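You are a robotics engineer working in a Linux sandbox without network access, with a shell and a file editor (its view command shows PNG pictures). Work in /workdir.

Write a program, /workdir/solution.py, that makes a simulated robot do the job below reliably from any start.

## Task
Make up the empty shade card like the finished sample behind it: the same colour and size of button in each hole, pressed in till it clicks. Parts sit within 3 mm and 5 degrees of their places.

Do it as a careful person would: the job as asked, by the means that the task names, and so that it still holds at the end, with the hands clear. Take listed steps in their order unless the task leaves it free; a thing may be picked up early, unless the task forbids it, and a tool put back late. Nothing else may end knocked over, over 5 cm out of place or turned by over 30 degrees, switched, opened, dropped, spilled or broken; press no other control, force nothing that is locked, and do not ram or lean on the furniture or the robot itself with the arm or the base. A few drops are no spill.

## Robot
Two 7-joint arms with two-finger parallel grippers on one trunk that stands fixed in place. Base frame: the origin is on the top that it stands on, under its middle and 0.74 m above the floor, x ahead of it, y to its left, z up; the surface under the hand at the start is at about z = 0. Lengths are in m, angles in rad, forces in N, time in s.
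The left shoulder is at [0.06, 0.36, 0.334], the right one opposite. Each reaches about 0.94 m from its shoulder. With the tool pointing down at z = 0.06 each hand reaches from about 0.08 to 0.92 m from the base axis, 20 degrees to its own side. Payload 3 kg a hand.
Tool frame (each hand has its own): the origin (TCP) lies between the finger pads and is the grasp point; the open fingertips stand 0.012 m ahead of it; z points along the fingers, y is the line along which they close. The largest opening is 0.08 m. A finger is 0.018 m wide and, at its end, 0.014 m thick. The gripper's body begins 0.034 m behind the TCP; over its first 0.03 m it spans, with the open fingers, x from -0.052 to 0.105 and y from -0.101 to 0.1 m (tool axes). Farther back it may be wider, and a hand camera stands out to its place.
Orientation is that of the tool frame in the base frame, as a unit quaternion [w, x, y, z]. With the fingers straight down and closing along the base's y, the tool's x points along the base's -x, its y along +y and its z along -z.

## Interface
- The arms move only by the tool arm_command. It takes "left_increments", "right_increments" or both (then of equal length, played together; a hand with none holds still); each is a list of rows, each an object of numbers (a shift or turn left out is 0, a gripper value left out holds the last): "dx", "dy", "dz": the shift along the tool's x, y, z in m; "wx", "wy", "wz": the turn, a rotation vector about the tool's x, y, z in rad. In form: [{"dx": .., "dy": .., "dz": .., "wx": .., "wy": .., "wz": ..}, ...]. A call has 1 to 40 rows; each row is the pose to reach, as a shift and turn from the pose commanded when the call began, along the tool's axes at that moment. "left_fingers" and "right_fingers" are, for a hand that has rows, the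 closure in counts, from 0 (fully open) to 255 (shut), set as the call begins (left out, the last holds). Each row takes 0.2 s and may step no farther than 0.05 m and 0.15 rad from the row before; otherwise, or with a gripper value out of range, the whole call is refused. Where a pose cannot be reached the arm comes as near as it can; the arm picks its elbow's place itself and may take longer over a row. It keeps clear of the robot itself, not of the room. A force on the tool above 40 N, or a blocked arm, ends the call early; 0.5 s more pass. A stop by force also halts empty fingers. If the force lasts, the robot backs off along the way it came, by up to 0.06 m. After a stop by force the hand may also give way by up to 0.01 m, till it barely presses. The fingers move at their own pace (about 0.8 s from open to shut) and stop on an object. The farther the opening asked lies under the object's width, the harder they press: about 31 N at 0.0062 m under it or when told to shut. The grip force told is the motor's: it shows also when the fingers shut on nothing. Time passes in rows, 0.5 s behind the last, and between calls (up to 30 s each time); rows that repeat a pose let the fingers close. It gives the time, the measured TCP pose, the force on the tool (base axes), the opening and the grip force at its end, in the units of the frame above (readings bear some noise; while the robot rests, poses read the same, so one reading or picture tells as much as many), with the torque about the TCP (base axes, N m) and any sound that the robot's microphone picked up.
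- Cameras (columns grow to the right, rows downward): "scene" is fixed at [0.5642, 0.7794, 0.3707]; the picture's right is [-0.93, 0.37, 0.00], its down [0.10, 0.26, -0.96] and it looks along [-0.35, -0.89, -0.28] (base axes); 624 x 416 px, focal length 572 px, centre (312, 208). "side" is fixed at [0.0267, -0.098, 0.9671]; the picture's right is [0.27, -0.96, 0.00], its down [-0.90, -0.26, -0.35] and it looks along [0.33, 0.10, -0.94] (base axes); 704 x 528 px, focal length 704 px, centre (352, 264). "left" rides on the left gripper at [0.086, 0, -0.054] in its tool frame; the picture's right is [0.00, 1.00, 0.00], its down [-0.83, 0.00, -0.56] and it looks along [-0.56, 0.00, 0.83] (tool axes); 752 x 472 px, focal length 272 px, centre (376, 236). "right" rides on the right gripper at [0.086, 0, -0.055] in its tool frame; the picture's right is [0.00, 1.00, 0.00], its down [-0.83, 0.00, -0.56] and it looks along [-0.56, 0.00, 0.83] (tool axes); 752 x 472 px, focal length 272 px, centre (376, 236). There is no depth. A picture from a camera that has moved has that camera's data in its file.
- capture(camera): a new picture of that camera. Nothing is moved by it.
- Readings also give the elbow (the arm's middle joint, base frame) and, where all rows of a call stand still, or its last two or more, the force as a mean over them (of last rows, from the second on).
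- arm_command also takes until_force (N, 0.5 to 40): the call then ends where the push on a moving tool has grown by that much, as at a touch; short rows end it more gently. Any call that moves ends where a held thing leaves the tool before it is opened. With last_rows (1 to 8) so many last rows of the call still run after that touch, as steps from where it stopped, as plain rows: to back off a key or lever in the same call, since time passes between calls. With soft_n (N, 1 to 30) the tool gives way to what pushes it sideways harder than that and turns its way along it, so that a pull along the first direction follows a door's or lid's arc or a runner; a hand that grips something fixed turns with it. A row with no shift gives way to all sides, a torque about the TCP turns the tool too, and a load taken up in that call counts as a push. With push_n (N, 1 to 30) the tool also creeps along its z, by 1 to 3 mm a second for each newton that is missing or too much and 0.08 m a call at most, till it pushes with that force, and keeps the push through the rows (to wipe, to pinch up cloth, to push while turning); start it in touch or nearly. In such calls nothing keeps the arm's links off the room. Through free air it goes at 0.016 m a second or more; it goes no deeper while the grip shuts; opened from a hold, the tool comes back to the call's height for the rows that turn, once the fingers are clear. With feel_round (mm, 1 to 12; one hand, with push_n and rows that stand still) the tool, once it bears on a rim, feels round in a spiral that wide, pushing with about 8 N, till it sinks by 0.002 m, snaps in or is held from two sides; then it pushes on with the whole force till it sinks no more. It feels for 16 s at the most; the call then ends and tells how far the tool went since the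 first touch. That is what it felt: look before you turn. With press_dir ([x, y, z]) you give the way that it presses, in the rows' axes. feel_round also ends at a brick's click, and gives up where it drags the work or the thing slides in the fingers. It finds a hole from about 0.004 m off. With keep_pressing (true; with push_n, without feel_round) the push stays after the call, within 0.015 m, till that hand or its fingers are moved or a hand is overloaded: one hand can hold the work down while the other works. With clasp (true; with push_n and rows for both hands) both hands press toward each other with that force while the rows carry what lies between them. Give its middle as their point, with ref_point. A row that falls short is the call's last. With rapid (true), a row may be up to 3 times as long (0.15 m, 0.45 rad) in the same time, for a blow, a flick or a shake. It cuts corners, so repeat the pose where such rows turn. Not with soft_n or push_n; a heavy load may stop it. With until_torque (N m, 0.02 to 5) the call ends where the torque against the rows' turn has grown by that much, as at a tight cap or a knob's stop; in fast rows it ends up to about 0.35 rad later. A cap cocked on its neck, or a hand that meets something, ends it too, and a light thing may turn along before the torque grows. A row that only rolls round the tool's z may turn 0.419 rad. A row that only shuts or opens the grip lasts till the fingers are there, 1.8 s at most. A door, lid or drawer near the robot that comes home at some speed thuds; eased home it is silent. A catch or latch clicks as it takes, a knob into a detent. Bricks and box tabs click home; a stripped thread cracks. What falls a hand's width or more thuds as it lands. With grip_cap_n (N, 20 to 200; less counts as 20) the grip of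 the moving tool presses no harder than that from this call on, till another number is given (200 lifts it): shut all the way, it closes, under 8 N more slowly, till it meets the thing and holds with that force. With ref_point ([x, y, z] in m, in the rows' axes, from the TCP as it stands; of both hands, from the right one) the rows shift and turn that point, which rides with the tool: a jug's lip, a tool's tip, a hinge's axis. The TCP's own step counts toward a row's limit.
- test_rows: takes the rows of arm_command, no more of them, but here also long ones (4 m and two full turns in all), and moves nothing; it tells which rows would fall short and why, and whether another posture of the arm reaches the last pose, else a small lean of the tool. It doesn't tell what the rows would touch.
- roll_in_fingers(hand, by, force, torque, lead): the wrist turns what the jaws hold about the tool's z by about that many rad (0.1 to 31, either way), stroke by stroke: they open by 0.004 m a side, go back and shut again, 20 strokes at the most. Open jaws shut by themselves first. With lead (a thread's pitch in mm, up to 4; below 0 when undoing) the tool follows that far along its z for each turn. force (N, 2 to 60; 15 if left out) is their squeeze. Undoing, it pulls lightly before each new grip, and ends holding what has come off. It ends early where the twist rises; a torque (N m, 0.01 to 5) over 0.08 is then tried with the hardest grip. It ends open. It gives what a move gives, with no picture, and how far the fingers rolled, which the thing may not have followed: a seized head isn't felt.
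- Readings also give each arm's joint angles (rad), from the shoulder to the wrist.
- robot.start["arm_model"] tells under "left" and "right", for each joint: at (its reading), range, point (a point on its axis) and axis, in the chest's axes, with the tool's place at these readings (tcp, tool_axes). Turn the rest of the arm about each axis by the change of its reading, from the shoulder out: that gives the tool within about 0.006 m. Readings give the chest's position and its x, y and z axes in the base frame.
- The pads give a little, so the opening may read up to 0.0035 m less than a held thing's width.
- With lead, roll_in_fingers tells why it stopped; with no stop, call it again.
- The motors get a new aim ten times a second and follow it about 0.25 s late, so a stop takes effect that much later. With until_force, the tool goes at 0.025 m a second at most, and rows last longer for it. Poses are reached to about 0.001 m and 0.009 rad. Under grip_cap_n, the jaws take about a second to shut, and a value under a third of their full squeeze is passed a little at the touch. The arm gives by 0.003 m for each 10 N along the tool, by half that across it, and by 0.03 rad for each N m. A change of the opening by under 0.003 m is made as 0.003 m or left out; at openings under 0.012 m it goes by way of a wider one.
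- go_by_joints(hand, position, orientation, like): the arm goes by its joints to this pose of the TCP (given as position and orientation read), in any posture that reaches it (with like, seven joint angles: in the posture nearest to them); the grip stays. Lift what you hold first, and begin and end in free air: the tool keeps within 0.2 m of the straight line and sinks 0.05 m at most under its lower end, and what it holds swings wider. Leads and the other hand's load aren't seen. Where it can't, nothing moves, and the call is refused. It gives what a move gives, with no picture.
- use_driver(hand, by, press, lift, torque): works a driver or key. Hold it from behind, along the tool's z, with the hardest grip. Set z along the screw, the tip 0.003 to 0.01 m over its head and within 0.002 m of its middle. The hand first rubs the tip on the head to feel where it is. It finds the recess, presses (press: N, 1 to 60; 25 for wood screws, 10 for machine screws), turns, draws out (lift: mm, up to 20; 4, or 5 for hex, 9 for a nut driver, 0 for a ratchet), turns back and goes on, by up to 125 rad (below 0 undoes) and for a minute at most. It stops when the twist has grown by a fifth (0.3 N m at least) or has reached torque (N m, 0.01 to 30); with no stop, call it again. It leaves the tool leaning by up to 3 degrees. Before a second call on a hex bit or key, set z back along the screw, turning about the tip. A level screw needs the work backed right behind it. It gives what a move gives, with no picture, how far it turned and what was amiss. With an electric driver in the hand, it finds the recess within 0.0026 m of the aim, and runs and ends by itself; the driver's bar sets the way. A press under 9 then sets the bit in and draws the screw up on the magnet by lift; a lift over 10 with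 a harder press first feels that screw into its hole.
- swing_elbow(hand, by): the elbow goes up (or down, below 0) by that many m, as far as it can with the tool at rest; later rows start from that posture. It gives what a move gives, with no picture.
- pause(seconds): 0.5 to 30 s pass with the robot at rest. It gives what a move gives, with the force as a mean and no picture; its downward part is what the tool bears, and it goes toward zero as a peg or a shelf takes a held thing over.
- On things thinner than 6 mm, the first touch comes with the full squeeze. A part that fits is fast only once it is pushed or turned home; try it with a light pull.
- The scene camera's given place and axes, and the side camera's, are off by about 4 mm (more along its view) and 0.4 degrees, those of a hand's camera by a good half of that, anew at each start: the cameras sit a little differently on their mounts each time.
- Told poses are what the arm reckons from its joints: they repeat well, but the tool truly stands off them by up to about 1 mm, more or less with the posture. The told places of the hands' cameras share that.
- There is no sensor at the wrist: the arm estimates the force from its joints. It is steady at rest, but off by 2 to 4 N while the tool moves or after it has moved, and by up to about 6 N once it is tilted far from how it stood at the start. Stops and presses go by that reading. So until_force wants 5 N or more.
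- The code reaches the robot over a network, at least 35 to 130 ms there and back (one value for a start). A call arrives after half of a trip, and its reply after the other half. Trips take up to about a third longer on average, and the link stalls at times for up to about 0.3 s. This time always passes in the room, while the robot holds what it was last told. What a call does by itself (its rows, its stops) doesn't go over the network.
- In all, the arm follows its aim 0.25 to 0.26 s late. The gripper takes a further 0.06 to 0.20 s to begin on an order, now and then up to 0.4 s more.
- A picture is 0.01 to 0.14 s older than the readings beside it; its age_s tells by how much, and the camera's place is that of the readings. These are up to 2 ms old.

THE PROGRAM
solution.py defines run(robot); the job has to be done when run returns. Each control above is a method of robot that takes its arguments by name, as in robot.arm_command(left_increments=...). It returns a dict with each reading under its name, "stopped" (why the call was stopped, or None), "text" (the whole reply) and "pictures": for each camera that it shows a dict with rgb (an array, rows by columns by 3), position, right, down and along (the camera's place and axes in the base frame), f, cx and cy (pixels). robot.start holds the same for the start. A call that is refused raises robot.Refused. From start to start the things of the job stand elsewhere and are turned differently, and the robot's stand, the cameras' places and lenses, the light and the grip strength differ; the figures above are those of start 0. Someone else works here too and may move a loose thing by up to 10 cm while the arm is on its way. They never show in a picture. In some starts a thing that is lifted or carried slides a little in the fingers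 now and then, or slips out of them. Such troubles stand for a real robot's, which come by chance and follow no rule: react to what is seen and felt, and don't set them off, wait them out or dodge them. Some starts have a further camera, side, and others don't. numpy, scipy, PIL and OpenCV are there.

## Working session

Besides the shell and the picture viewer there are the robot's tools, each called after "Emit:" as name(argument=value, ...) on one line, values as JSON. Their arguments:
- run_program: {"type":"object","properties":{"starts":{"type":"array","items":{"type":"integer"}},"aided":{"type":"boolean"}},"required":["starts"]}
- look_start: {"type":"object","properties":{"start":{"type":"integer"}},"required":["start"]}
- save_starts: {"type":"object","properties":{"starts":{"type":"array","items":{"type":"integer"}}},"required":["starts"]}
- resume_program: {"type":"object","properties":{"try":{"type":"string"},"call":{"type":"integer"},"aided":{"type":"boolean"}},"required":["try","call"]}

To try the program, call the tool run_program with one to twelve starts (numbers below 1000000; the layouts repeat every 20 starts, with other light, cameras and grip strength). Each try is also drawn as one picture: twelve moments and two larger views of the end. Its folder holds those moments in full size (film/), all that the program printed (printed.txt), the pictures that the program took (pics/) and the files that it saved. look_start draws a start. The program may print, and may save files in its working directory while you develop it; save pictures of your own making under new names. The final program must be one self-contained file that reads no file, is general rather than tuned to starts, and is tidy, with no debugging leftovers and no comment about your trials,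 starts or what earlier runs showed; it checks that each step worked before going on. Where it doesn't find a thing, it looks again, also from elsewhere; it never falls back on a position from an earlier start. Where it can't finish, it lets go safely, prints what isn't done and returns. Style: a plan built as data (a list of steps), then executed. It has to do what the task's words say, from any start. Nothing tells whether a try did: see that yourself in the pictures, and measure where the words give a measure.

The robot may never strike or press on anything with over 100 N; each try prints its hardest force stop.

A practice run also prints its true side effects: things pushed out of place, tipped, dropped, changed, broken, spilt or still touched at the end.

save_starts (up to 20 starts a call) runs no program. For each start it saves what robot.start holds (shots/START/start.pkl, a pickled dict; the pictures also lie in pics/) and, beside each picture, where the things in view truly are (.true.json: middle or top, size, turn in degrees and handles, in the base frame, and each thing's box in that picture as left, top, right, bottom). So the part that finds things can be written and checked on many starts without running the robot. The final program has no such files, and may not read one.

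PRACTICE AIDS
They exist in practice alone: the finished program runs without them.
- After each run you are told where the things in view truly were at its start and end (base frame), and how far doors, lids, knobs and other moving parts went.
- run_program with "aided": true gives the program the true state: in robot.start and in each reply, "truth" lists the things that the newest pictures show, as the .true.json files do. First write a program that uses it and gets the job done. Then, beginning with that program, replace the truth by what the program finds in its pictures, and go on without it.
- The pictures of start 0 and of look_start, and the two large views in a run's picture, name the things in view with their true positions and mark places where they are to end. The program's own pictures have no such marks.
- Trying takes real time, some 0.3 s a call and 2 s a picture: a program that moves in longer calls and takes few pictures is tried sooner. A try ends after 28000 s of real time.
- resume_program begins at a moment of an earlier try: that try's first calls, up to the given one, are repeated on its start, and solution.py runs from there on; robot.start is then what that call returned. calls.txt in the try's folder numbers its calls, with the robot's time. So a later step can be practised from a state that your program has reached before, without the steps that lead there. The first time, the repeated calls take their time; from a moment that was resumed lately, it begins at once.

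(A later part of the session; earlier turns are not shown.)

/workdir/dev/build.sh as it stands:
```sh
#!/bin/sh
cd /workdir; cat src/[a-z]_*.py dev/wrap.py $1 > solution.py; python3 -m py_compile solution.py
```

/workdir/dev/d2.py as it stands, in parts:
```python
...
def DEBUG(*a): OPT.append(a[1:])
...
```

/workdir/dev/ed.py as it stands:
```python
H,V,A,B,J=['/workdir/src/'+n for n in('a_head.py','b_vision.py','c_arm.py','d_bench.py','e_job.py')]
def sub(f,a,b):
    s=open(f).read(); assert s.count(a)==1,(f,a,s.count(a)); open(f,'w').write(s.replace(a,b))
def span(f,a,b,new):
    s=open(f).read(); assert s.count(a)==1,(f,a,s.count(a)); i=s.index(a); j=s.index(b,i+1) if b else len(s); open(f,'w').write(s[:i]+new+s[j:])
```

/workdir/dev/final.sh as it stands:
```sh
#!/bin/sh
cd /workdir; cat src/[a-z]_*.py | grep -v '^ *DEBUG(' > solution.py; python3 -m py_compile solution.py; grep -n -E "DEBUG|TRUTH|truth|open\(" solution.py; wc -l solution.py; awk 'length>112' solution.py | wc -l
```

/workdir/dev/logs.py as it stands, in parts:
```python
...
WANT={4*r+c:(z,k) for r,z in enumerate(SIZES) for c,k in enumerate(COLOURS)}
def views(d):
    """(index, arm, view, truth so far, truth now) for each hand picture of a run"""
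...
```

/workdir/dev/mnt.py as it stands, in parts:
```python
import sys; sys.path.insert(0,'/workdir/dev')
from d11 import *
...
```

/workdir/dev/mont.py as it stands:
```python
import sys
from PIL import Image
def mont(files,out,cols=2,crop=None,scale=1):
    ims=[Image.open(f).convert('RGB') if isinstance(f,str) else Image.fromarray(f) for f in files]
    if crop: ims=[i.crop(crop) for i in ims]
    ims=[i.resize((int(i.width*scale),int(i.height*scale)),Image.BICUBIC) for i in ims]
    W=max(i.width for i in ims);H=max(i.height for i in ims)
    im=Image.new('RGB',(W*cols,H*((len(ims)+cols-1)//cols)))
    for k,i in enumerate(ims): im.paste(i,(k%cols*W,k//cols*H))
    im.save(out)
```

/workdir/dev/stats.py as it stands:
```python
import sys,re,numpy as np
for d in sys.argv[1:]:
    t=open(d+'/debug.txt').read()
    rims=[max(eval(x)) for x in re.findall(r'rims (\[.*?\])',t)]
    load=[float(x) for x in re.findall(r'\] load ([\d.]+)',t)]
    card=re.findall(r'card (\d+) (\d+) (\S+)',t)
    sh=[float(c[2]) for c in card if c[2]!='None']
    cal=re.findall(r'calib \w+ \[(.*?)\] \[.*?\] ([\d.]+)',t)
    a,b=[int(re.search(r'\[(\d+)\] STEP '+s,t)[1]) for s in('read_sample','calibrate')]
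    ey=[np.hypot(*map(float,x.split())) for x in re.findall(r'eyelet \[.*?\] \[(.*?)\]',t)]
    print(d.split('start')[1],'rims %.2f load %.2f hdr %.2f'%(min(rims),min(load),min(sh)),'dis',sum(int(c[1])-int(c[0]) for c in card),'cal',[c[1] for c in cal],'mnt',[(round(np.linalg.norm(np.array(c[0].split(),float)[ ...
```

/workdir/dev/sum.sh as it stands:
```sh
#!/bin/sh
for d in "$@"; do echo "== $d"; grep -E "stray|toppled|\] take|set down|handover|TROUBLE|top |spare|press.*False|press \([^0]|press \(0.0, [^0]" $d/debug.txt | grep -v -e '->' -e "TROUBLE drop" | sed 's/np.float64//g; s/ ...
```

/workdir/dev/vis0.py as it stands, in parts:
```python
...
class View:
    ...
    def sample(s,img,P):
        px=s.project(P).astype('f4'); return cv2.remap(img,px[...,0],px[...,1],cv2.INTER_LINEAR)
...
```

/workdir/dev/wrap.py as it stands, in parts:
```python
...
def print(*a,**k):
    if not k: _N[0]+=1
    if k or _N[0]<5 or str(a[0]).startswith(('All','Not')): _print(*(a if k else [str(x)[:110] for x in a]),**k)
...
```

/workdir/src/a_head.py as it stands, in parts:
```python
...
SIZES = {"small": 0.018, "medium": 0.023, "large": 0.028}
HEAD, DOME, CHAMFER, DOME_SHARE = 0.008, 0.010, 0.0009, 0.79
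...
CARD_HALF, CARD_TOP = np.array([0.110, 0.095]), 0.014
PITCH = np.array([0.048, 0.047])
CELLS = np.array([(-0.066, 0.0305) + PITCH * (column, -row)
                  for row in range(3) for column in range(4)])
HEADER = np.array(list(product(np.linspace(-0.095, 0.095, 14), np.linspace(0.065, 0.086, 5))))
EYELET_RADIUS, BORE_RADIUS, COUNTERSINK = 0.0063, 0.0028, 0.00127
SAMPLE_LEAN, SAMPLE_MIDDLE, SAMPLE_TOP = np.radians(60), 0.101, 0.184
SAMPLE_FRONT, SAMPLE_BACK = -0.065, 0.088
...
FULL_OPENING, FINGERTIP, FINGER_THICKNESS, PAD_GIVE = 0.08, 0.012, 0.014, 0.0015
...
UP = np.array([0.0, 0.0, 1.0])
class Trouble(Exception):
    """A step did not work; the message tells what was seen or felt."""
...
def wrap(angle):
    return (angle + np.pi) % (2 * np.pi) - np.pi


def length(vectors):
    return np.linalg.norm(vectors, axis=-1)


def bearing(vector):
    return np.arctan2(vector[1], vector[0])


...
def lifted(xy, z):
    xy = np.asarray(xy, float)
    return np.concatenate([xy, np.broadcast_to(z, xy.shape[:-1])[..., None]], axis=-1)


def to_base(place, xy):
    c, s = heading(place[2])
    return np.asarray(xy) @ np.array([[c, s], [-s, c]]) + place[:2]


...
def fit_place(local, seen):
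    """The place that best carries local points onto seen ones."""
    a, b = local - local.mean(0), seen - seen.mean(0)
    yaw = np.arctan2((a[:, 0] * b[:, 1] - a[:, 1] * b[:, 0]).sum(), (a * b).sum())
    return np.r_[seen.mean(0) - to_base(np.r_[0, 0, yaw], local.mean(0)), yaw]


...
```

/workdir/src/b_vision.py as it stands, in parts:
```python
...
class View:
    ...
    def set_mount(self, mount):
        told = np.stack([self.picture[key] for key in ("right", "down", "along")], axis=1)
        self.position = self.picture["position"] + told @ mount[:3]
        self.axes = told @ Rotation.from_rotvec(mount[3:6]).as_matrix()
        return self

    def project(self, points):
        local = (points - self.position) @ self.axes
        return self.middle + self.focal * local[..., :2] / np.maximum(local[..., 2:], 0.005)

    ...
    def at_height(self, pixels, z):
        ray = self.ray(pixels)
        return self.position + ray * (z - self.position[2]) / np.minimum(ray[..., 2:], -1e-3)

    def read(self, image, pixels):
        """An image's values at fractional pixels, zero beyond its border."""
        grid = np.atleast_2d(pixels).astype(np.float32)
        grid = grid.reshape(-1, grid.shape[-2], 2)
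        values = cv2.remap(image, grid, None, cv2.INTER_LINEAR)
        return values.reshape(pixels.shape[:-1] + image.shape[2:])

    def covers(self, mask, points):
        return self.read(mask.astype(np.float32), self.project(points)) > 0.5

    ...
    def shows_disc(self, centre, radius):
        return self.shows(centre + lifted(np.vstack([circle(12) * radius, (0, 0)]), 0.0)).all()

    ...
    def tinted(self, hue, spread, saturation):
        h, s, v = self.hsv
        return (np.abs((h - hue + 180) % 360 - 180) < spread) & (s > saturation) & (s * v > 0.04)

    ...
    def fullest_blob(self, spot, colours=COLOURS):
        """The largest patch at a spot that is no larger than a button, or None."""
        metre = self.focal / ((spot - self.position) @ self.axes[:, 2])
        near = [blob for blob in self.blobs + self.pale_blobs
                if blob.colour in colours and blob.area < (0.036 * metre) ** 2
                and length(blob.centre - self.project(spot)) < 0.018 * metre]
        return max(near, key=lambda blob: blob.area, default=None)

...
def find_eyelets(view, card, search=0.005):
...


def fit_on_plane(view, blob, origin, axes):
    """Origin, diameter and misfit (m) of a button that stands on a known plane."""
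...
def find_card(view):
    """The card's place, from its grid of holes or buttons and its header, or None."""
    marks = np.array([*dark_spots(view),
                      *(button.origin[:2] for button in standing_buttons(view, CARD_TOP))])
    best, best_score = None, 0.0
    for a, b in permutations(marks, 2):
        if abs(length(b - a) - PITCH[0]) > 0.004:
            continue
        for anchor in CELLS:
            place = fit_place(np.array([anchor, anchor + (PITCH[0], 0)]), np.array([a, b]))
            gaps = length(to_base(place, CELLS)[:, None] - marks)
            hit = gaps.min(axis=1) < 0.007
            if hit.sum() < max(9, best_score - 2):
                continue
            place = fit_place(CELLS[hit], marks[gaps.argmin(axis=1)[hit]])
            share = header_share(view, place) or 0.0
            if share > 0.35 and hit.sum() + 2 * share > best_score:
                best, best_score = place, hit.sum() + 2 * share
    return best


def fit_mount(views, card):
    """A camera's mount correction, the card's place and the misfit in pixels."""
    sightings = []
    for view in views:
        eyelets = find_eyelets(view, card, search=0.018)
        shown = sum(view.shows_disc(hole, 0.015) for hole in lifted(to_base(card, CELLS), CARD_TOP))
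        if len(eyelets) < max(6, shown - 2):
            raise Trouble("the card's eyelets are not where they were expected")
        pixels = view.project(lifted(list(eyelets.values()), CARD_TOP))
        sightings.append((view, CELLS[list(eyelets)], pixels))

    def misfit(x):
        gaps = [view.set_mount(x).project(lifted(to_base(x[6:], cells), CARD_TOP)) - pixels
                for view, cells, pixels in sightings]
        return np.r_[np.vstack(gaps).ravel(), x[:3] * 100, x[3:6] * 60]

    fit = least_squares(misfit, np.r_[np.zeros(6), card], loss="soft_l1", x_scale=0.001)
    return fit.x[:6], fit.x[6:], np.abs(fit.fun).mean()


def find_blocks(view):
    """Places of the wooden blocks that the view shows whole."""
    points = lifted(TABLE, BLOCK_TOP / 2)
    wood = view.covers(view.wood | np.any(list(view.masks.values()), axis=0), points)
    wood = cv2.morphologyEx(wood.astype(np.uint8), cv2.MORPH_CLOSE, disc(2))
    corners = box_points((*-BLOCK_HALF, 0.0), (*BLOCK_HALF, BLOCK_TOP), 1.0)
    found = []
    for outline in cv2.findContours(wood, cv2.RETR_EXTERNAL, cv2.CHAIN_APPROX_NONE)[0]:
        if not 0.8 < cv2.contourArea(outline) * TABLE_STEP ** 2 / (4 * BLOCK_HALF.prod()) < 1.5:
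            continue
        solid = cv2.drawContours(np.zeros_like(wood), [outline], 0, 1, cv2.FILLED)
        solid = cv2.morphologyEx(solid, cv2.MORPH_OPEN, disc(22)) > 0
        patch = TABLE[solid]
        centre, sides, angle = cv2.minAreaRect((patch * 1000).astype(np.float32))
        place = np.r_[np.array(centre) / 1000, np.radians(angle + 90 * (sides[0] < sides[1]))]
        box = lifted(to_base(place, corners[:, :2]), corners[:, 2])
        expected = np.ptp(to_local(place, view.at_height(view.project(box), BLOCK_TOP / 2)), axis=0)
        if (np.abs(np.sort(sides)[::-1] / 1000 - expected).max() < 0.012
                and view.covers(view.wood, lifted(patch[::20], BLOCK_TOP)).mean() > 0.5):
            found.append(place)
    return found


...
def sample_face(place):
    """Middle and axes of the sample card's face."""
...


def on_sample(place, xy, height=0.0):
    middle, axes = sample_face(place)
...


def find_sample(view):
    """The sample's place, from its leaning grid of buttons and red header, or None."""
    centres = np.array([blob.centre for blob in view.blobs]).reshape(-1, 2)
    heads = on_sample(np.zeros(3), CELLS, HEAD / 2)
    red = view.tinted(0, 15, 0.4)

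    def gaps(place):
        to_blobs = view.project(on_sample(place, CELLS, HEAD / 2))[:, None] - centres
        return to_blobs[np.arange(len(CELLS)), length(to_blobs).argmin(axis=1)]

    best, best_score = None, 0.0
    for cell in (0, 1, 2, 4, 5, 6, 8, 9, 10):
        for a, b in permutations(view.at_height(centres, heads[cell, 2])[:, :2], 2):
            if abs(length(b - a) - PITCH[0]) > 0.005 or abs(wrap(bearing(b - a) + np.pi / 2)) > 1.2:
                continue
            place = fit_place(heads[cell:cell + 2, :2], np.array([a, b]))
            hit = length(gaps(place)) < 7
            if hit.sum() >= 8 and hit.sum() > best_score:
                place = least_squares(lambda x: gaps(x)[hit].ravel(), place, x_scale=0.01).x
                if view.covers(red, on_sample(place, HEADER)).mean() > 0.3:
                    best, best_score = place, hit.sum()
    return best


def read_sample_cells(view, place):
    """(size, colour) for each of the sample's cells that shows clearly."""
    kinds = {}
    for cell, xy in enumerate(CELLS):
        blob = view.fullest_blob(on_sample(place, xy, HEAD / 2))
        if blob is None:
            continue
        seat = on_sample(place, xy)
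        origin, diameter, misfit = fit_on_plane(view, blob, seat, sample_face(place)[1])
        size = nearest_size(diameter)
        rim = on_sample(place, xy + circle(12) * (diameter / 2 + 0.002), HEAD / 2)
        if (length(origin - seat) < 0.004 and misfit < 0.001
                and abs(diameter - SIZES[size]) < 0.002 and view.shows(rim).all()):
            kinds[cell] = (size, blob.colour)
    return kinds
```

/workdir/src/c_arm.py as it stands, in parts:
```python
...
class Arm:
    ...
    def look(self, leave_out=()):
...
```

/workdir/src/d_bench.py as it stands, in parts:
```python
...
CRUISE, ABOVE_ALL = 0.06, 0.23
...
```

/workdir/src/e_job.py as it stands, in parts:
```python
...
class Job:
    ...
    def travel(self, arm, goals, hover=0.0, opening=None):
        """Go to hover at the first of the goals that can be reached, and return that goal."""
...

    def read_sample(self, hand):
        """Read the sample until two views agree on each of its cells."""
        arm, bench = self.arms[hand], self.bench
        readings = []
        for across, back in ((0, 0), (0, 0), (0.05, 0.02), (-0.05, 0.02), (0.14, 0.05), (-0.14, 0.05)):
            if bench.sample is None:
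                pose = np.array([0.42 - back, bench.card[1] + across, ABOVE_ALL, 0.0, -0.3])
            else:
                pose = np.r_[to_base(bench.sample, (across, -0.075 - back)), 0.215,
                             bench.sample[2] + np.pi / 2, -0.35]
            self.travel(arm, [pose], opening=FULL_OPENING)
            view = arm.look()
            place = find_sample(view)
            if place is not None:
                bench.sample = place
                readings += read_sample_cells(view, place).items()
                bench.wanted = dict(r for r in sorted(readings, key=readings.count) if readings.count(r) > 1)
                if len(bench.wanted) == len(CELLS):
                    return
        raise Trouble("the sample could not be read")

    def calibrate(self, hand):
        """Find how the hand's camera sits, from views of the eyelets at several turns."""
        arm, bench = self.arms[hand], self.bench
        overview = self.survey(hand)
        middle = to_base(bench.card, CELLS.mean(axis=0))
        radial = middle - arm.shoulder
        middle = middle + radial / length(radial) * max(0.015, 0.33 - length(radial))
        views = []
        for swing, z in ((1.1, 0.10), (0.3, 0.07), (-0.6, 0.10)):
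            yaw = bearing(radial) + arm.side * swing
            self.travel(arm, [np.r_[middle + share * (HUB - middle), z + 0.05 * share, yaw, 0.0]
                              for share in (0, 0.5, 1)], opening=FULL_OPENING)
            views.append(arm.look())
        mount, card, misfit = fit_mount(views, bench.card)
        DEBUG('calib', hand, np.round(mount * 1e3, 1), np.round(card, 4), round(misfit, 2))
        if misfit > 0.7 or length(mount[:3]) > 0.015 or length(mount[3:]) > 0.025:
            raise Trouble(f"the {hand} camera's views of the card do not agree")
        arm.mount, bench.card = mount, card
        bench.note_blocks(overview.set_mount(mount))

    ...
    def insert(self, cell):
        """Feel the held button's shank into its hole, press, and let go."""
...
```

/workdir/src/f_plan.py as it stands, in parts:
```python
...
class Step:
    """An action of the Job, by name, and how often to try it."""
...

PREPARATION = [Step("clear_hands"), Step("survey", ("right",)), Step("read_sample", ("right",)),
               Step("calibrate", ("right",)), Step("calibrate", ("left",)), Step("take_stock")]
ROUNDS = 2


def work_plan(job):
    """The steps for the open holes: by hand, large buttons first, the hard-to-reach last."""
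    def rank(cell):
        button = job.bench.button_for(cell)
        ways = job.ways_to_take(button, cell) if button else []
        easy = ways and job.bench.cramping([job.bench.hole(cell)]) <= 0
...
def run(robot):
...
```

```bash
cd /workdir && cat > /tmp/e2.py <<'EOF'
import sys; sys.path.insert(0,'/workdir/dev')
from ed import *
P='/workdir/src/f_plan.py'
span(V,'def fit_mount','def find_blocks','''def fit_mount(views, card):
    """A camera's mount correction, the card's place and the misfit in pixels; roughly, then closely."""
    def misfit(x, sightings):
        gaps = [view.set_mount(x).project(lifted(to_base(x[6:], cells), CARD_TOP)) - pixels
                for view, cells, pixels in sightings]
        return np.r_[np.vstack(gaps).ravel(), x[:3] * 100, x[3:6] * 60]

    mount = np.zeros(6)
    for search, may_miss in ((0.018, 8), (0.005, 2)):
        sightings = []
        for view in views:
            eyelets = find_eyelets(view.set_mount(mount), card, search)
            shown = sum(view.shows_disc(hole, 0.015) for hole in lifted(to_base(card, CELLS), CARD_TOP))
            if len(eyelets) < max(4, shown - may_miss):
                raise Trouble("the card's eyelets are not where they were expected")
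            pixels = view.project(lifted(list(eyelets.values()), CARD_TOP))
            sightings.append((view, CELLS[list(eyelets)], pixels))
        fit = least_squares(misfit, np.r_[mount, card], loss="soft_l1", x_scale=0.001, args=(sightings,))
        mount, card = fit.x[:6], fit.x[6:]
    return mount, card, np.abs(fit.fun).mean()


''')
sub(V,'hit = gaps.min(axis=1) < 0.007','hit = gaps.min(axis=1) < 0.009')
sub(V,'''            hit = length(gaps(place)) < 7
            if hit.sum() >= 8 and hit.sum() > best_score:
''','''            hit = length(gaps(place)) < 12
            if hit.sum() > best_score:
''')
sub(V,'''    best, best_score = None, 0.0
    for cell in (0, 1, 2''','''    best, best_score = None, 9  # a grid that is off by one column still meets nine buttons
    for cell in (0, 1, 2''')
span(J,'    def read_sample','    def calibrate','''    def sample_views(self, arm):
        """Views that show the sample, each from another spot; its place is noted from each."""
        bench = self.bench
        for across, back in ((0, 0), (0.05, 0.02), (-0.05, 0.02), (0.14, 0.05), (-0.14, 0.05), (0, 0.04)):
            if bench.sample is None:
                pose = np.array([0.42 - back, bench.card[1] + across, ABOVE_ALL, 0.0, -0.3])
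            else:
                pose = np.r_[to_base(bench.sample, (across, -0.075 - back)), 0.215,
                             bench.sample[2] + np.pi / 2, -0.35]
            self.travel(arm, [pose], opening=FULL_OPENING)
            view = arm.look()
            place = find_sample(view)
            DEBUG('sample', place)
            if place is not None:
                bench.sample = place
                yield view

    def locate_sample(self, hand):
        if not any(self.sample_views(self.arms[hand])):
            raise Trouble("the sample is not in sight")

    def read_sample(self, hand):
        """Read the sample until two views agree on each of its cells."""
        bench, readings = self.bench, []
        for view in self.sample_views(self.arms[hand]):
            readings += read_sample_cells(view, bench.sample).items()
            bench.wanted = dict(r for r in sorted(readings, key=readings.count) if readings.count(r) > 1)
            if len(bench.wanted) == len(CELLS):
                return
        raise Trouble("the sample could not be read")

''')
sub(J,'length(mount[:3]) > 0.015 or length(mount[3:]) > 0.025','length(mount[:3]) > 0.018 or length(mount[3:]) > 0.04')
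span(P,'PREPARATION =','ROUNDS =','''PREPARATION = [
    Step("clear_hands"),
    Step("survey", ("right",)),
    Step("locate_sample", ("right",)),
    Step("calibrate", ("right",)),
    Step("read_sample", ("right",)),
    Step("calibrate", ("left",)),
    Step("take_stock"),
]
''')
s=open(J).read().rstrip('\n')+'\n\n\n'; open(J,'w').write(s)
EOF
python3 /tmp/e2.py; grep -h "calib " runs/0[12]*/debug.txt | python3 -c "
import sys,re,numpy as np
for l in sys.stdin:
    m=np.array(re.search(r'\w+ \[(.*?)\]',l[6:])[1].split(),float)
    if np.linalg.norm(m[3:])>10 or float(l.split()[-1])>.3: print(l.strip())
"; time python3 dev/mnt.py 2>&1 | tail -24; cat dev/smp.py | head -30
```

```text
[36] calib left [-0.3 -2.1  0.2 -5.   8.5  3.2] [ 0.2993 -0.0542 -1.4903] 0.19
[22] calib right [  3.3   2.1   5.6 -21.1 -18.3  -8.4] [ 0.2977 -0.0055 -1.3782] 2.7
t300 S. .. S. .. .. .C
t301 .. S. S. .. .. .C
t303 .. .. .. .. .. .E
t304 .. .. S. .. .C .C
t305 .. .. .. .. .C .C
t306 .. .. .. .. .. .E
t307 S. .. S. .. .. ..
t308 .. .. .. .. .. .E
t309 .. .. .. .. .. .E
t310 SC S. .. .. .C SC
t311 S. S. .. .. SC .C
t312 .. .. .. .. .. .C
t313 .. S. .. .. .. .C
t314 .. .. .. .. .. .C
t315 S. .. .. .. .C .C
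t316 SC .C S. .. .. SC
t317 .. .. .. .. .. .C
t318 .. .. .. .. .C .C
t319 S. .. .. .. .. SC
t219 .. S. .. .. .. .C
t202 .. S. .. .. .. .E
t212 .. .. .. .. .C .C
rt90 S. .. .. .. S. SC
t217 .C S. .. .. .C .C
exec(open('/workdir/dev/logs.py').read())
import os
F='/tmp/smp.pkl'; S=pickle.load(open(F,'rb')) if os.path.exists(F) else {}
for run in sorted(glob.glob('runs/*')):
    if run<'runs/009' or run.split('start')[1] in S or not os.path.exists(run+'/log.pkl'): continue
    t=open(run+'/debug.txt').read()
    try: a_,b_=[int(re.search(r'\[(\d+)\] STEP '+s,t)[1]) for s in('read_sample','calibrate')]
    except TypeError: continue
    L=S[run.split('start')[1]]=[]
    for i,a,v,T,now in views(run):
        if i>=b_: break
        if i>=a_: L.append((v.picture,v.hidden))
pickle.dump(S,open(F,'wb'))
def sviews():
    for s,L in S.items():
        for k,(p,h) in enumerate(L):
            v=View(p,np.zeros(6)); v.hidden=h; yield s,k,v
if __name__=='__main__':
  tiles=[]; E=[]; n=0
  for s,k,view in sviews():
    place=find_sample(view); n+=1
    if place is None: print(s,k,'NO SAMPLE'); continue
    kinds=read_sample_cells(view,place)
    for cell,xy in enumerate(CELLS):
        head = view.project(on_sample(place, xy, HEAD / 2))
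        blob=view.fullest_blob(on_sample(place, xy, HEAD / 2)); seat = on_sample(place, xy)
        origin, diameter, misfit = fit_on_plane(view, blob, seat, sample_face(place)[1])
        E.append((diameter-SIZES[WANT[cell][0]])*1e3)
        if kinds.get(cell)!=WANT[cell]:
            print(s,k,WANT[cell],kinds.get(cell),np.round(np.array([length(origin-seat),diameter,misfit])*1e3,1))
real	1m4.794s
user	2m1.699s
sys	0m2.345s
```

```bash
cd /workdir && cat > /tmp/e3.py <<'EOF'
import sys; sys.path.insert(0,'/workdir/dev')
from ed import *
span(V,'def find_sample','def read_sample_cells','''def find_sample(view):
    """The sample's place, from its leaning grid of buttons and red header, or None.

    The fit leaves the height free, since the camera need not be calibrated yet.
    """
    centres = np.array([blob.centre for blob in view.blobs]).reshape(-1, 2)
    heads = on_sample(np.zeros(3), CELLS, HEAD / 2)
    red = view.tinted(0, 15, 0.4)

    def gaps(x):
        to_blobs = view.project(on_sample(x, CELLS, HEAD / 2) + UP * x[3])[:, None] - centres
        return to_blobs[np.arange(len(CELLS)), length(to_blobs).argmin(axis=1)]

    best, best_score = None, 9  # a grid that is off by one column still meets nine buttons
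    for cell in (0, 1, 2, 4, 5, 6, 8, 9, 10):
        for a, b in permutations(view.at_height(centres, heads[cell, 2])[:, :2], 2):
            if abs(length(b - a) - PITCH[0]) > 0.006 or abs(wrap(bearing(b - a) + np.pi / 2)) > 1.2:
                continue
            guess = np.r_[fit_place(heads[cell:cell + 2, :2], np.array([a, b])), 0.0]
            hit = length(gaps(guess)) < 12
            if hit.sum() > best_score:
                fit = least_squares(lambda x: gaps(x)[hit].ravel(), guess, loss="soft_l1", x_scale=0.01).x
                if view.covers(red, on_sample(fit, HEADER) + UP * fit[3]).mean() > 0.3:
                    best, best_score = fit[:3], hit.sum()
                    DEBUG('dz', fit[3])
    return best


''')
EOF
python3 /tmp/e3.py; cat > dev/smp2.py <<'EOF'
import sys; sys.path.insert(0,'/workdir/dev')
import logs
from logs import *
from multiprocessing import Pool
DZ=[]
logs.DEBUG=lambda *a: DZ.append(a[1]) if a[0]=='dz' else None
def one(run):
    t=open(run+'/debug.txt').read(); out=[]
    a_=int(re.search(r'\[(\d+)\] STEP read_sample',t)[1]); b_=min(int(x) for x in re.findall(r'\[(\d+)\] STEP calibrate',t) if int(x)>a_)
    for i,a,v,T,now in views(run):
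        if i>=b_: break
        if i<a_: continue
        pl=find_sample(v)
        if pl is None: print(run[-4:],i,'NONE'); continue
        k=read_sample_cells(v,pl)
        for c in range(12):
            b=v.fullest_blob(on_sample(pl,CELLS[c],HEAD/2)); seat=on_sample(pl,CELLS[c])
            o,d,m=fit_on_plane(v,b,seat,sample_face(pl)[1]); r=np.r_[DZ[-1],length(o-seat),d-SIZES[WANT[c][0]],m]*1e3; out.append(r)
            if k.get(c)!=WANT[c]: print(run[-4:],i,WANT[c],k.get(c),r.round(1))
    return out
if __name__=='__main__':
    runs=[r for r in sorted(glob.glob('/workdir/runs/01[0489]*')+glob.glob('/workdir/runs/02[046]*'))]
    with Pool(2) as p: E=np.array(sum(p.map(one,runs),[]))
    print(len(E)//12,'dz, seat, size, misfit'); print(np.percentile(E,(0,1,50,99,100),axis=0).round(1))
EOF
python3 dev/smp2.py 2>&1 | tail -22; python3 dev/mnt.py 2>&1 | tail -23 | cut -c5- | sort | uniq -c
```

```text
t111 6 ('small', 'orange') None [-2.7  2.6 -0.3  0.3]
t116 6 ('small', 'pink') None [-1.9  2.  -0.3  0.2]
t319 6 ('small', 'pink') None [-3.3  6.2 -5.   0.9]
t219 6 ('small', 'pink') None [-2.9  3.  -1.1  0.4]
t311 6 ('small', 'orange') None [-2.8  2.7 -0.7  0.4]
t316 6 ('small', 'pink') None [-2.9  2.7 -0.5  0.3]
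116 dz, seat, size, misfit
[[-3.3  0.4 -5.   0.1]
 [-3.2  0.8 -1.3  0.1]
 [-2.   1.5 -0.3  0.2]
 [-1.3  2.7  0.1  0.5]
 [-1.1  6.2  0.2  0.9]]
      1  .. .. .. .. .. ..
      8  .. .. .. .. .. .C
      5  .. .. .. .. .. .E
      6  .. .. .. .. .C .C
      2  .C .. .. .. .C .C
      1  .C .C .. .. .. .C
```

```bash
cd /workdir && sed -i 's/np.radians(60), 0.101, 0.184/np.radians(60), 0.099, 0.184/' src/a_head.py && python3 dev/smp2.py 2>&1 | tail -6 && sed -i "s/a,b=\[int(re.search.*/a=0; b=3*t.count('] sample')/" dev/stats.py && sh dev/build.sh && mkdir -p bak/v8 && cp src/* bak/v8/
```

```text
116 dz, seat, size, misfit
[[-1.3  0.  -5.   0.1]
 [-1.2  0.  -1.2  0.1]
 [ 0.   0.3 -0.2  0.2]
 [ 0.7  1.1  0.2  0.5]
 [ 0.9  4.3  0.3  0.9]]
```

Emit:
run_program(starts=[4020,4030,4031,4032,4033,4034,4035,4036])

```text
start 4020: the program ran to its end; ended at 252 s after 209 calls; force stops 0; side effects: none; picture: runs/028_start4020/film.png
truly, at the start (base frame, m): empty shade card middle [0.296, -0.039, 0.007], turned -94.0 degrees; large teal button middle [0.306, 0.259, 0.014], turned 67.0 degrees; medium orange button middle [0.357, 0.237, 0.014], turned 67.0 degrees; large purple button middle [0.408, 0.214, 0.014], turned 67.0 degrees; small purple button middle [0.46, 0.192, 0.014], turned 67.0 degrees; medium pink button middle [0.283, 0.205, 0.014], turned 67.0 degrees; large pink button middle [0.386, 0.161, 0.014], turned 67.0 degrees; medium purple button middle [0.437, 0.139, 0.014], turned 67.0 degrees; medium teal button middle [0.2, -0.208, 0.014], turned 76.0 degrees; small pink button middle [0.363, -0.248, 0.014], turned 76.0 degrees; small teal button middle [0.186, -0.264, 0.014], turned 76.0 degrees; large orange button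 middle [0.24, -0.278, 0.014], turned 76.0 degrees; small orange button middle [0.295, -0.291, 0.014], turned 76.0 degrees; finished sample card middle [0.556, -0.082, 0.091], turned -99.0 degrees; orange button pot middle [0.455, -0.39, 0.021], turned -90.0 degrees; teal button pot middle [0.37, -0.39, 0.021], turned -90.0 degrees
truly, at the end (base frame, m): empty shade card middle [0.296, -0.037, 0.007], turned -94.0 degrees; large teal button middle [0.234, -0.015, 0.016], turned 53.0 degrees; medium orange button middle [0.274, -0.114, 0.016], turned 32.0 degrees; large purple button middle [0.231, -0.063, 0.016], turned 30.0 degrees; small purple button middle [0.324, -0.069, 0.016], turned 31.0 degrees; medium pink button middle [0.284, 0.03, 0.016], turned 49.0 degrees; large pink button middle [0.237, 0.033, 0.016], turned 37.0 degrees; medium purple button middle [0.277, -0.066, 0.016], turned 43.0 degrees; medium teal button middle [0.281, -0.018, 0.016], turned 161.0 degrees; small pink button middle [0.331, 0.026, 0.016], turned 54.0 degrees; small teal button middle [0.328, -0.021, 0.016], turned 178.0 degrees; large orange button middle [0.227, -0.111, 0.016], turned 149.0 degrees; small orange button middle [0.321, -0.117, 0.016], turned 94.0 degrees
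All twelve buttons clicked home.

start 4030: the program ran to its end; ended at 258 s after 205 calls; force stops 0; side effects: none; picture: runs/028_start4030/film.png
truly, at the start (base frame, m): empty shade card middle [0.326, -0.033, 0.007], turned 83.0 degrees; large teal button middle [0.208, 0.189, 0.014], turned 107.0 degrees; medium orange button middle [0.261, 0.206, 0.014], turned 107.0 degrees; large purple button middle [0.315, 0.223, 0.014], turned 107.0 degrees; small purple button middle [0.368, 0.239, 0.014], turned 107.0 degrees; medium pink button middle [0.225, 0.134, 0.014], turned 107.0 degrees; large pink button middle [0.332, 0.167, 0.014], turned 107.0 degrees; medium purple button middle [0.385, 0.184, 0.014], turned 107.0 degrees; medium teal button middle [0.207, -0.218, 0.014], turned 88.0 degrees; small pink button middle [0.375, -0.223, 0.014], turned 88.0 degrees; small teal button middle [0.205, -0.276, 0.014], turned 88.0 degrees; large orange button middle [0.261, -0.277, 0.014], turned 88.0 degrees; small orange button middle [0.317, -0.279, 0.014], turned 88.0 degrees; finished sample card middle [0.56, -0.117, 0.091], turned -83.0 degrees; orange button pot middle [0.455, -0.39, 0.021], turned -90.0 degrees; teal button pot middle [0.37, -0.39, 0.021], turned -90.0 degrees
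truly, at the end (base frame, m): empty shade card middle [0.327, -0.033, 0.007], turned 83.0 degrees; large teal button middle [0.388, -0.058, 0.016], turned -11.0 degrees; medium orange button middle [0.353, 0.043, 0.016], turned 82.0 degrees; large purple button middle [0.394, -0.01, 0.016], turned 105.0 degrees; small purple button middle [0.3, 0.001, 0.016], turned 72.0 degrees; medium pink button middle [0.336, -0.1, 0.016], turned 93.0 degrees; large pink button middle [0.382, -0.106, 0.016], turned 123.0 degrees; medium purple button middle [0.347, -0.005, 0.016], turned 84.0 degrees; medium teal button middle [0.341, -0.052, 0.016], turned -166.0 degrees; small pink button middle [0.289, -0.095, 0.016], turned 61.0 degrees; small teal button middle [0.295, -0.047, 0.016], turned -178.0 degrees; large orange button middle [0.399, 0.037, 0.016], turned 160.0 degrees; small orange button middle [0.306, 0.048, 0.016], turned 105.0 degrees
All twelve buttons clicked home.

start 4031: the program ran to its end; ended at 239 s after 202 calls; force stops 0; side effects: none; picture: runs/028_start4031/film.png
truly, at the start (base frame, m): empty shade card middle [0.286, -0.041, 0.007], turned -101.0 degrees; large teal button middle [0.309, 0.205, 0.014], turned 98.0 degrees; medium orange button middle [0.365, 0.212, 0.014], turned 98.0 degrees; large purple button middle [0.42, 0.22, 0.014], turned 98.0 degrees; small purple button middle [0.476, 0.228, 0.014], turned 98.0 degrees; medium pink button middle [0.317, 0.147, 0.014], turned 98.0 degrees; large pink button middle [0.428, 0.163, 0.014], turned 98.0 degrees; medium purple button middle [0.484, 0.17, 0.014], turned 98.0 degrees; medium teal button middle [0.223, -0.208, 0.014], turned 89.0 degrees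; small pink button middle [0.391, -0.209, 0.014], turned 89.0 degrees; small teal button middle [0.222, -0.266, 0.014], turned 89.0 degrees; large orange button middle [0.278, -0.266, 0.014], turned 89.0 degrees; small orange button middle [0.334, -0.267, 0.014], turned 89.0 degrees; finished sample card middle [0.571, -0.104, 0.091], turned -82.0 degrees; small black button middle [0.335, -0.209, 0.014], turned 89.0 degrees; button block middle [0.307, -0.237, 0.006], turned -91.0 degrees
truly, at the end (base frame, m): empty shade card middle [0.287, -0.042, 0.007], turned -101.0 degrees; large teal button middle [0.228, -0.012, 0.016], turned 63.0 degrees; medium orange button middle [0.255, -0.115, 0.016], turned 64.0 degrees; large purple button middle [0.218, -0.059, 0.016], turned 59.0 degrees; small purple button middle [0.31, -0.077, 0.016], turned 56.0 degrees; medium pink button middle [0.283, 0.026, 0.016], turned 81.0 degrees; large pink button middle [0.237, 0.036, 0.016], turned 64.0 degrees; medium purple button middle [0.264, -0.068, 0.016], turned 57.0 degrees; medium teal button middle [0.274, -0.021, 0.016], turned 172.0 degrees; small pink button middle [0.329, 0.017, 0.016], turned 71.0 degrees; small teal button middle [0.32, -0.03, 0.016], turned -174.0 degrees; large orange button middle [0.209, -0.106, 0.016], turned 88.0 degrees; small orange button middle [0.301, -0.124, 0.016], turned 93.0 degrees
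All twelve buttons clicked home.

start 4032: the program ran to its end; ended at 232 s after 205 calls; force stops 0; side effects: none; picture: runs/028_start4032/film.png
truly, at the start (base frame, m): empty shade card middle [0.325, -0.002, 0.007], turned -74.0 degrees; large teal button middle [0.223, 0.236, 0.014], turned 111.0 degrees; medium orange button middle [0.275, 0.256, 0.014], turned 111.0 degrees; large purple button middle [0.327, 0.276, 0.014], turned 111.0 degrees; small purple button middle [0.38, 0.296, 0.014], turned 111.0 degrees; medium pink button middle [0.244, 0.182, 0.014], turned 111.0 degrees; large pink button middle [0.348, 0.222, 0.014], turned 111.0 degrees; medium purple button middle [0.4, 0.242, 0.014], turned 111.0 degrees; medium teal button middle [0.317, -0.207, 0.014], turned 98.0 degrees; small pink button middle [0.483, -0.182, 0.014], turned 98.0 degrees; small teal button middle [0.325, -0.264, 0.014], turned 98.0 degrees; large orange button middle [0.381, -0.256, 0.014], turned 98.0 degrees; small orange button middle [0.436, -0.248, 0.014], turned 98.0 degrees; finished sample card middle [0.568, 0.011, 0.091], turned -88.0 degrees; button block middle [0.312, 0.239, 0.006], turned -69.0 degrees; medium black button middle [0.296, 0.202, 0.014], turned 111.0 degrees
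truly, at the end (base frame, m): empty shade card middle [0.326, 0.0, 0.007], turned -74.0 degrees; large teal button middle [0.259, -0.001, 0.016], turned 46.0 degrees; medium orange button middle [0.331, -0.08, 0.016], turned 86.0 degrees; large purple button middle [0.272, -0.047, 0.016], turned 65.0 degrees; small purple button middle [0.363, -0.021, 0.016], turned 71.0 degrees; medium pink button middle [0.291, 0.058, 0.016], turned 101.0 degrees; large pink button middle [0.246, 0.046, 0.016], turned 77.0 degrees; medium purple button middle [0.317, -0.034, 0.016], turned 89.0 degrees; medium teal button middle [0.304, 0.012, 0.016], turned 109.0 degrees; small pink button middle [0.337, 0.071, 0.016], turned 130.0 degrees; small teal button middle [0.35, 0.025, 0.016], turned 117.0 degrees; large orange button middle [0.285, -0.093, 0.016], turned 106.0 degrees; small orange button middle [0.376, -0.067, 0.016], turned 129.0 degrees
All twelve buttons clicked home.

start 4033: the program ran to its end; ended at 248 s after 211 calls; force stops 0; side effects: none; picture: runs/028_start4033/film.png
truly, at the start (base frame, m): empty shade card middle [0.306, -0.041, 0.007], turned -78.0 degrees; large teal button middle [0.145, 0.195, 0.014], turned 100.0 degrees; medium orange button middle [0.201, 0.205, 0.014], turned 100.0 degrees; large purple button middle [0.256, 0.215, 0.014], turned 100.0 degrees; small purple button middle [0.311, 0.225, 0.014], turned 100.0 degrees; medium pink button middle [0.156, 0.138, 0.014], turned 100.0 degrees; large pink button middle [0.266, 0.158, 0.014], turned 100.0 degrees; medium purple button middle [0.321, 0.168, 0.014], turned 100.0 degrees; medium teal button middle [0.229, -0.215, 0.014], turned 91.0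 degrees; small pink button middle [0.397, -0.211, 0.014], turned 91.0 degrees; small teal button middle [0.23, -0.273, 0.014], turned 91.0 degrees; large orange button middle [0.286, -0.272, 0.014], turned 91.0 degrees; small orange button middle [0.342, -0.27, 0.014], turned 91.0 degrees; orange button pot middle [0.455, -0.39, 0.021], turned -90.0 degrees; small black button middle [0.341, -0.212, 0.014], turned 91.0 degrees; finished sample card middle [0.552, 0.024, 0.091], turned -92.0 degrees
truly, at the end (base frame, m): empty shade card middle [0.305, -0.041, 0.007], turned -78.0 degrees; large teal button middle [0.238, -0.037, 0.016], turned 48.0 degrees; medium orange button middle [0.304, -0.121, 0.016], turned 54.0 degrees; large purple button middle [0.248, -0.084, 0.016], turned 84.0 degrees; small purple button middle [0.34, -0.064, 0.016], turned 70.0 degrees; medium pink button middle [0.274, 0.02, 0.016], turned 62.0 degrees; large pink button middle [0.228, 0.01, 0.016], turned 81.0 degrees; medium purple button middle [0.294, -0.074, 0.016], turned 75.0 degrees; medium teal button middle [0.284, -0.027, 0.016], turned 132.0 degrees; small pink button middle [0.32, 0.03, 0.016], turned 98.0 degrees; small teal button middle [0.33, -0.017, 0.016], turned -179.0 degrees; large orange button middle [0.258, -0.131, 0.016], turned 94.0 degrees; small orange button middle [0.35, -0.111, 0.016], turned 108.0 degrees
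All twelve buttons clicked home.

start 4034: the program ran to its end; ended at 254 s after 215 calls; force stops 0; side effects: none; picture: runs/028_start4034/film.png
truly, at the start (base frame, m): empty shade card middle [0.266, -0.036, 0.007], turned -83.0 degrees; large teal button middle [0.119, 0.187, 0.014], turned 106.0 degrees; medium orange button middle [0.173, 0.203, 0.014], turned 106.0 degrees; large purple button middle [0.227, 0.218, 0.014], turned 106.0 degrees; small purple button middle [0.28, 0.234, 0.014], turned 106.0 degrees; medium pink button middle [0.136, 0.131, 0.014], turned 106.0 degrees; large pink button middle [0.243, 0.163, 0.014], turned 106.0 degrees; medium purple button middle [0.297, 0.179, 0.014], turned 106.0 degrees; medium teal button middle [0.282, -0.242, 0.014], turned 82.0 degrees; small pink button middle [0.448, -0.265, 0.014], turned 82.0 degrees; small teal button middle [0.274, -0.299, 0.014], turned 82.0 degrees; large orange button middle [0.329, -0.307, 0.014], turned 82.0 degrees; small orange button middle [0.385, -0.315, 0.014], turned 82.0 degrees; finished sample card middle [0.529, -0.046, 0.091], turned -100.0 degrees; orange button pot middle [0.405, -0.39, 0.021], turned -90.0 degrees; small black button middle [0.393, -0.257, 0.014], turned 82.0 degrees
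truly, at the end (base frame, m): empty shade card middle [0.265, -0.036, 0.007], turned -82.0 degrees; large teal button middle [0.199, -0.026, 0.016], turned 133.0 degrees; medium orange button middle [0.259, -0.115, 0.016], turned 45.0 degrees; large purple button middle [0.206, -0.074, 0.016], turned 70.0 degrees; small purple button middle [0.299, -0.061, 0.016], turned 88.0 degrees; medium pink button middle [0.24, 0.028, 0.016], turned 83.0 degrees; large pink button middle [0.193, 0.021, 0.016], turned 80.0 degrees; medium purple button middle [0.252, -0.068, 0.016], turned 79.0 degrees; medium teal button middle [0.246, -0.02, 0.016], turned 87.0 degrees; small pink button middle [0.286, 0.034, 0.016], turned 86.0 degrees; small teal button middle [0.293, -0.014, 0.016], turned 135.0 degrees; large orange button middle [0.212, -0.121, 0.016], turned 87.0 degrees; small orange button middle [0.305, -0.109, 0.016], turned 92.0 degrees
All twelve buttons clicked home.

start 4035: the program ran to its end; ended at 229 s after 204 calls; force stops 0; side effects: none; picture: runs/028_start4035/film.png
truly, at the start (base frame, m): empty shade card middle [0.294, -0.06, 0.007], turned -93.0 degrees; large teal button middle [0.257, 0.162, 0.014], turned 97.0 degrees; medium orange button middle [0.312, 0.168, 0.014], turned 97.0 degrees; large purple button middle [0.368, 0.174, 0.014], turned 97.0 degrees; small purple button middle [0.423, 0.181, 0.014], turned 97.0 degrees; medium pink button middle [0.263, 0.104, 0.014], turned 97.0 degrees; large pink button middle [0.374, 0.117, 0.014], turned 97.0 degrees; medium purple button middle [0.43, 0.123, 0.014], turned 97.0 degrees; medium teal button middle [0.219, -0.23, 0.014], turned 95.0 degrees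; small pink button middle [0.386, -0.216, 0.014], turned 95.0 degrees; small teal button middle [0.224, -0.288, 0.014], turned 95.0 degrees; large orange button middle [0.279, -0.283, 0.014], turned 95.0 degrees; small orange button middle [0.335, -0.278, 0.014], turned 95.0 degrees; finished sample card middle [0.558, -0.128, 0.091], turned -95.0 degrees; orange button pot middle [0.455, -0.39, 0.021], turned -90.0 degrees; teal button pot middle [0.37, -0.39, 0.021], turned -90.0 degrees
truly, at the end (base frame, m): empty shade card middle [0.294, -0.06, 0.007], turned -92.0 degrees; large teal button middle [0.231, -0.039, 0.016], turned 84.0 degrees; medium orange button middle [0.274, -0.137, 0.016], turned 81.0 degrees; large purple button middle [0.229, -0.087, 0.016], turned 75.0 degrees; small purple button middle [0.323, -0.091, 0.016], turned 64.0 degrees; medium pink button middle [0.28, 0.006, 0.016], turned 90.0 degrees; large pink button middle [0.233, 0.008, 0.016], turned 71.0 degrees; medium purple button middle [0.276, -0.089, 0.016], turned 73.0 degrees; medium teal button middle [0.278, -0.041, 0.016], turned -176.0 degrees; small pink button middle [0.327, 0.004, 0.016], turned 68.0 degrees; small teal button middle [0.325, -0.044, 0.016], turned -168.0 degrees; large orange button middle [0.227, -0.135, 0.016], turned 104.0 degrees; small orange button middle [0.321, -0.139, 0.016], turned 99.0 degrees
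All twelve buttons clicked home.

start 4036: the program ran to its end; ended at 246 s after 209 calls; force stops 0; side effects: none; picture: runs/028_start4036/film.png
truly, at the start (base frame, m): empty shade card middle [0.323, -0.063, 0.007], turned -3.0 degrees; large teal button middle [0.157, 0.153, 0.014], turned 119.0 degrees; medium orange button middle [0.206, 0.18, 0.014], turned 119.0 degrees; large purple button middle [0.255, 0.208, 0.014], turned 119.0 degrees; small purple button middle [0.304, 0.235, 0.014], turned 119.0 degrees; medium pink button middle [0.186, 0.102, 0.014], turned 119.0 degrees; large pink button middle [0.283, 0.157, 0.014], turned 119.0 degrees; medium purple button middle [0.332, 0.185, 0.014], turned 119.0 degrees; medium teal button middle [0.277, -0.259, 0.014], turned 98.0 degrees; small pink button middle [0.443, -0.235, 0.014], turned 98.0 degrees; small teal button middle [0.285, -0.316, 0.014], turned 98.0 degrees; large orange button middle [0.341, -0.308, 0.014], turned 98.0 degrees; small orange button middle [0.396, -0.3, 0.014], turned 98.0 degrees; finished sample card middle [0.568, 0.009, 0.091], turned -98.0 degrees; orange button pot middle [0.455, -0.39, 0.021], turned -90.0 degrees; small black button middle [0.388, -0.243, 0.014], turned 98.0 degrees
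truly, at the end (base frame, m): empty shade card middle [0.323, -0.064, 0.007], turned -3.0 degrees; large teal button middle [0.301, -0.127, 0.016], turned 84.0 degrees; medium orange button middle [0.4, -0.085, 0.016], turned 75.0 degrees; large purple button middle [0.349, -0.129, 0.016], turned 91.0 degrees; small purple button middle [0.355, -0.035, 0.016], turned 93.0 degrees; medium pink button middle [0.256, -0.077, 0.016], turned 161.0 degrees; large pink button middle [0.253, -0.124, 0.016], turned 84.0 degrees; medium purple button middle [0.352, -0.082, 0.016], turned 95.0 degrees; medium teal button middle [0.304, -0.08, 0.016], turned 108.0 degrees; small pink button middle [0.259, -0.03, 0.016], turned 92.0 degrees; small teal button middle [0.307, -0.033, 0.016], turned 108.0 degrees; large orange button middle [0.397, -0.132, 0.016], turned 152.0 degrees; small orange button middle [0.403, -0.038, 0.016], turned 147.0 degrees
All twelve buttons clicked home.
```

```bash
cd /workdir && grep -E "TROUBLE|stray|\] top|press \(1.5|test " runs/028*/debug.txt | sed 's/runs.028_//; s/.debug.txt//; s/np.float64//g; s/array//' | cut -c1-150 | head -30; python3 dev/stats.py runs/028*
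```

```text
start4034:[183] top 12 [-0.3 -0.5 -0.7] True
4020 rims 0.36 load 0.33 hdr 0.65 dis 0 cal ['0.12', '0.07'] mnt [(6, 1), (3, 2)] smp 3 seen 12 ey 0.7 press 14 top 0 trb 0 40N 0
4030 rims 0.39 load 0.38 hdr 0.69 dis 0 cal ['0.13', '0.12'] mnt [(7, 6), (4, 3)] smp 3 seen 12 ey 2.0 press 12 top 0 trb 0 40N 0
4031 rims 0.40 load 0.30 hdr 0.63 dis 0 cal ['0.09', '0.18'] mnt [(5, 1), (2, 5)] smp 3 seen 12 ey 0.8 press 12 top 0 trb 0 40N 0
4032 rims 0.36 load 0.33 hdr 0.45 dis 0 cal ['0.15', '0.23'] mnt [(4, 1), (4, 9)] smp 3 seen 12 ey 1.3 press 13 top 0 trb 0 40N 0
4033 rims 0.33 load 0.35 hdr 0.61 dis 0 cal ['0.1', '0.04'] mnt [(4, 5), (2, 1)] smp 3 seen 12 ey 2.2 press 13 top 0 trb 0 40N 0
4034 rims 0.26 load 0.34 hdr 0.61 dis 0 cal ['0.15', '0.18'] mnt [(2, 4), (2, 4)] smp 3 seen 13 ey 1.9 press 12 top 1 trb 0 40N 0
4035 rims 0.36 load 0.33 hdr 0.69 dis 0 cal ['0.08', '0.11'] mnt [(2, 4), (2, 4)] smp 3 seen 12 ey 0.7 press 13 top 0 trb 0 40N 0
4036 rims 0.32 load 0.37 hdr 0.61 dis 0 cal ['0.15', '0.15'] mnt [(5, 5), (5, 6)] smp 3 seen 12 ey 1.8 press 12 top 0 trb 0 40N 0
```

```bash
cd /workdir && sh dev/final.sh && python -m py_compile solution.py && wc -l solution.py && grep -n -i "debug\|open(\|pickle\|truth" solution.py; md5sum solution.py
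```

```text
1657 solution.py
0
1657 solution.py
1c26e3479d56ef6f36214df9d36d92e3  solution.py
```

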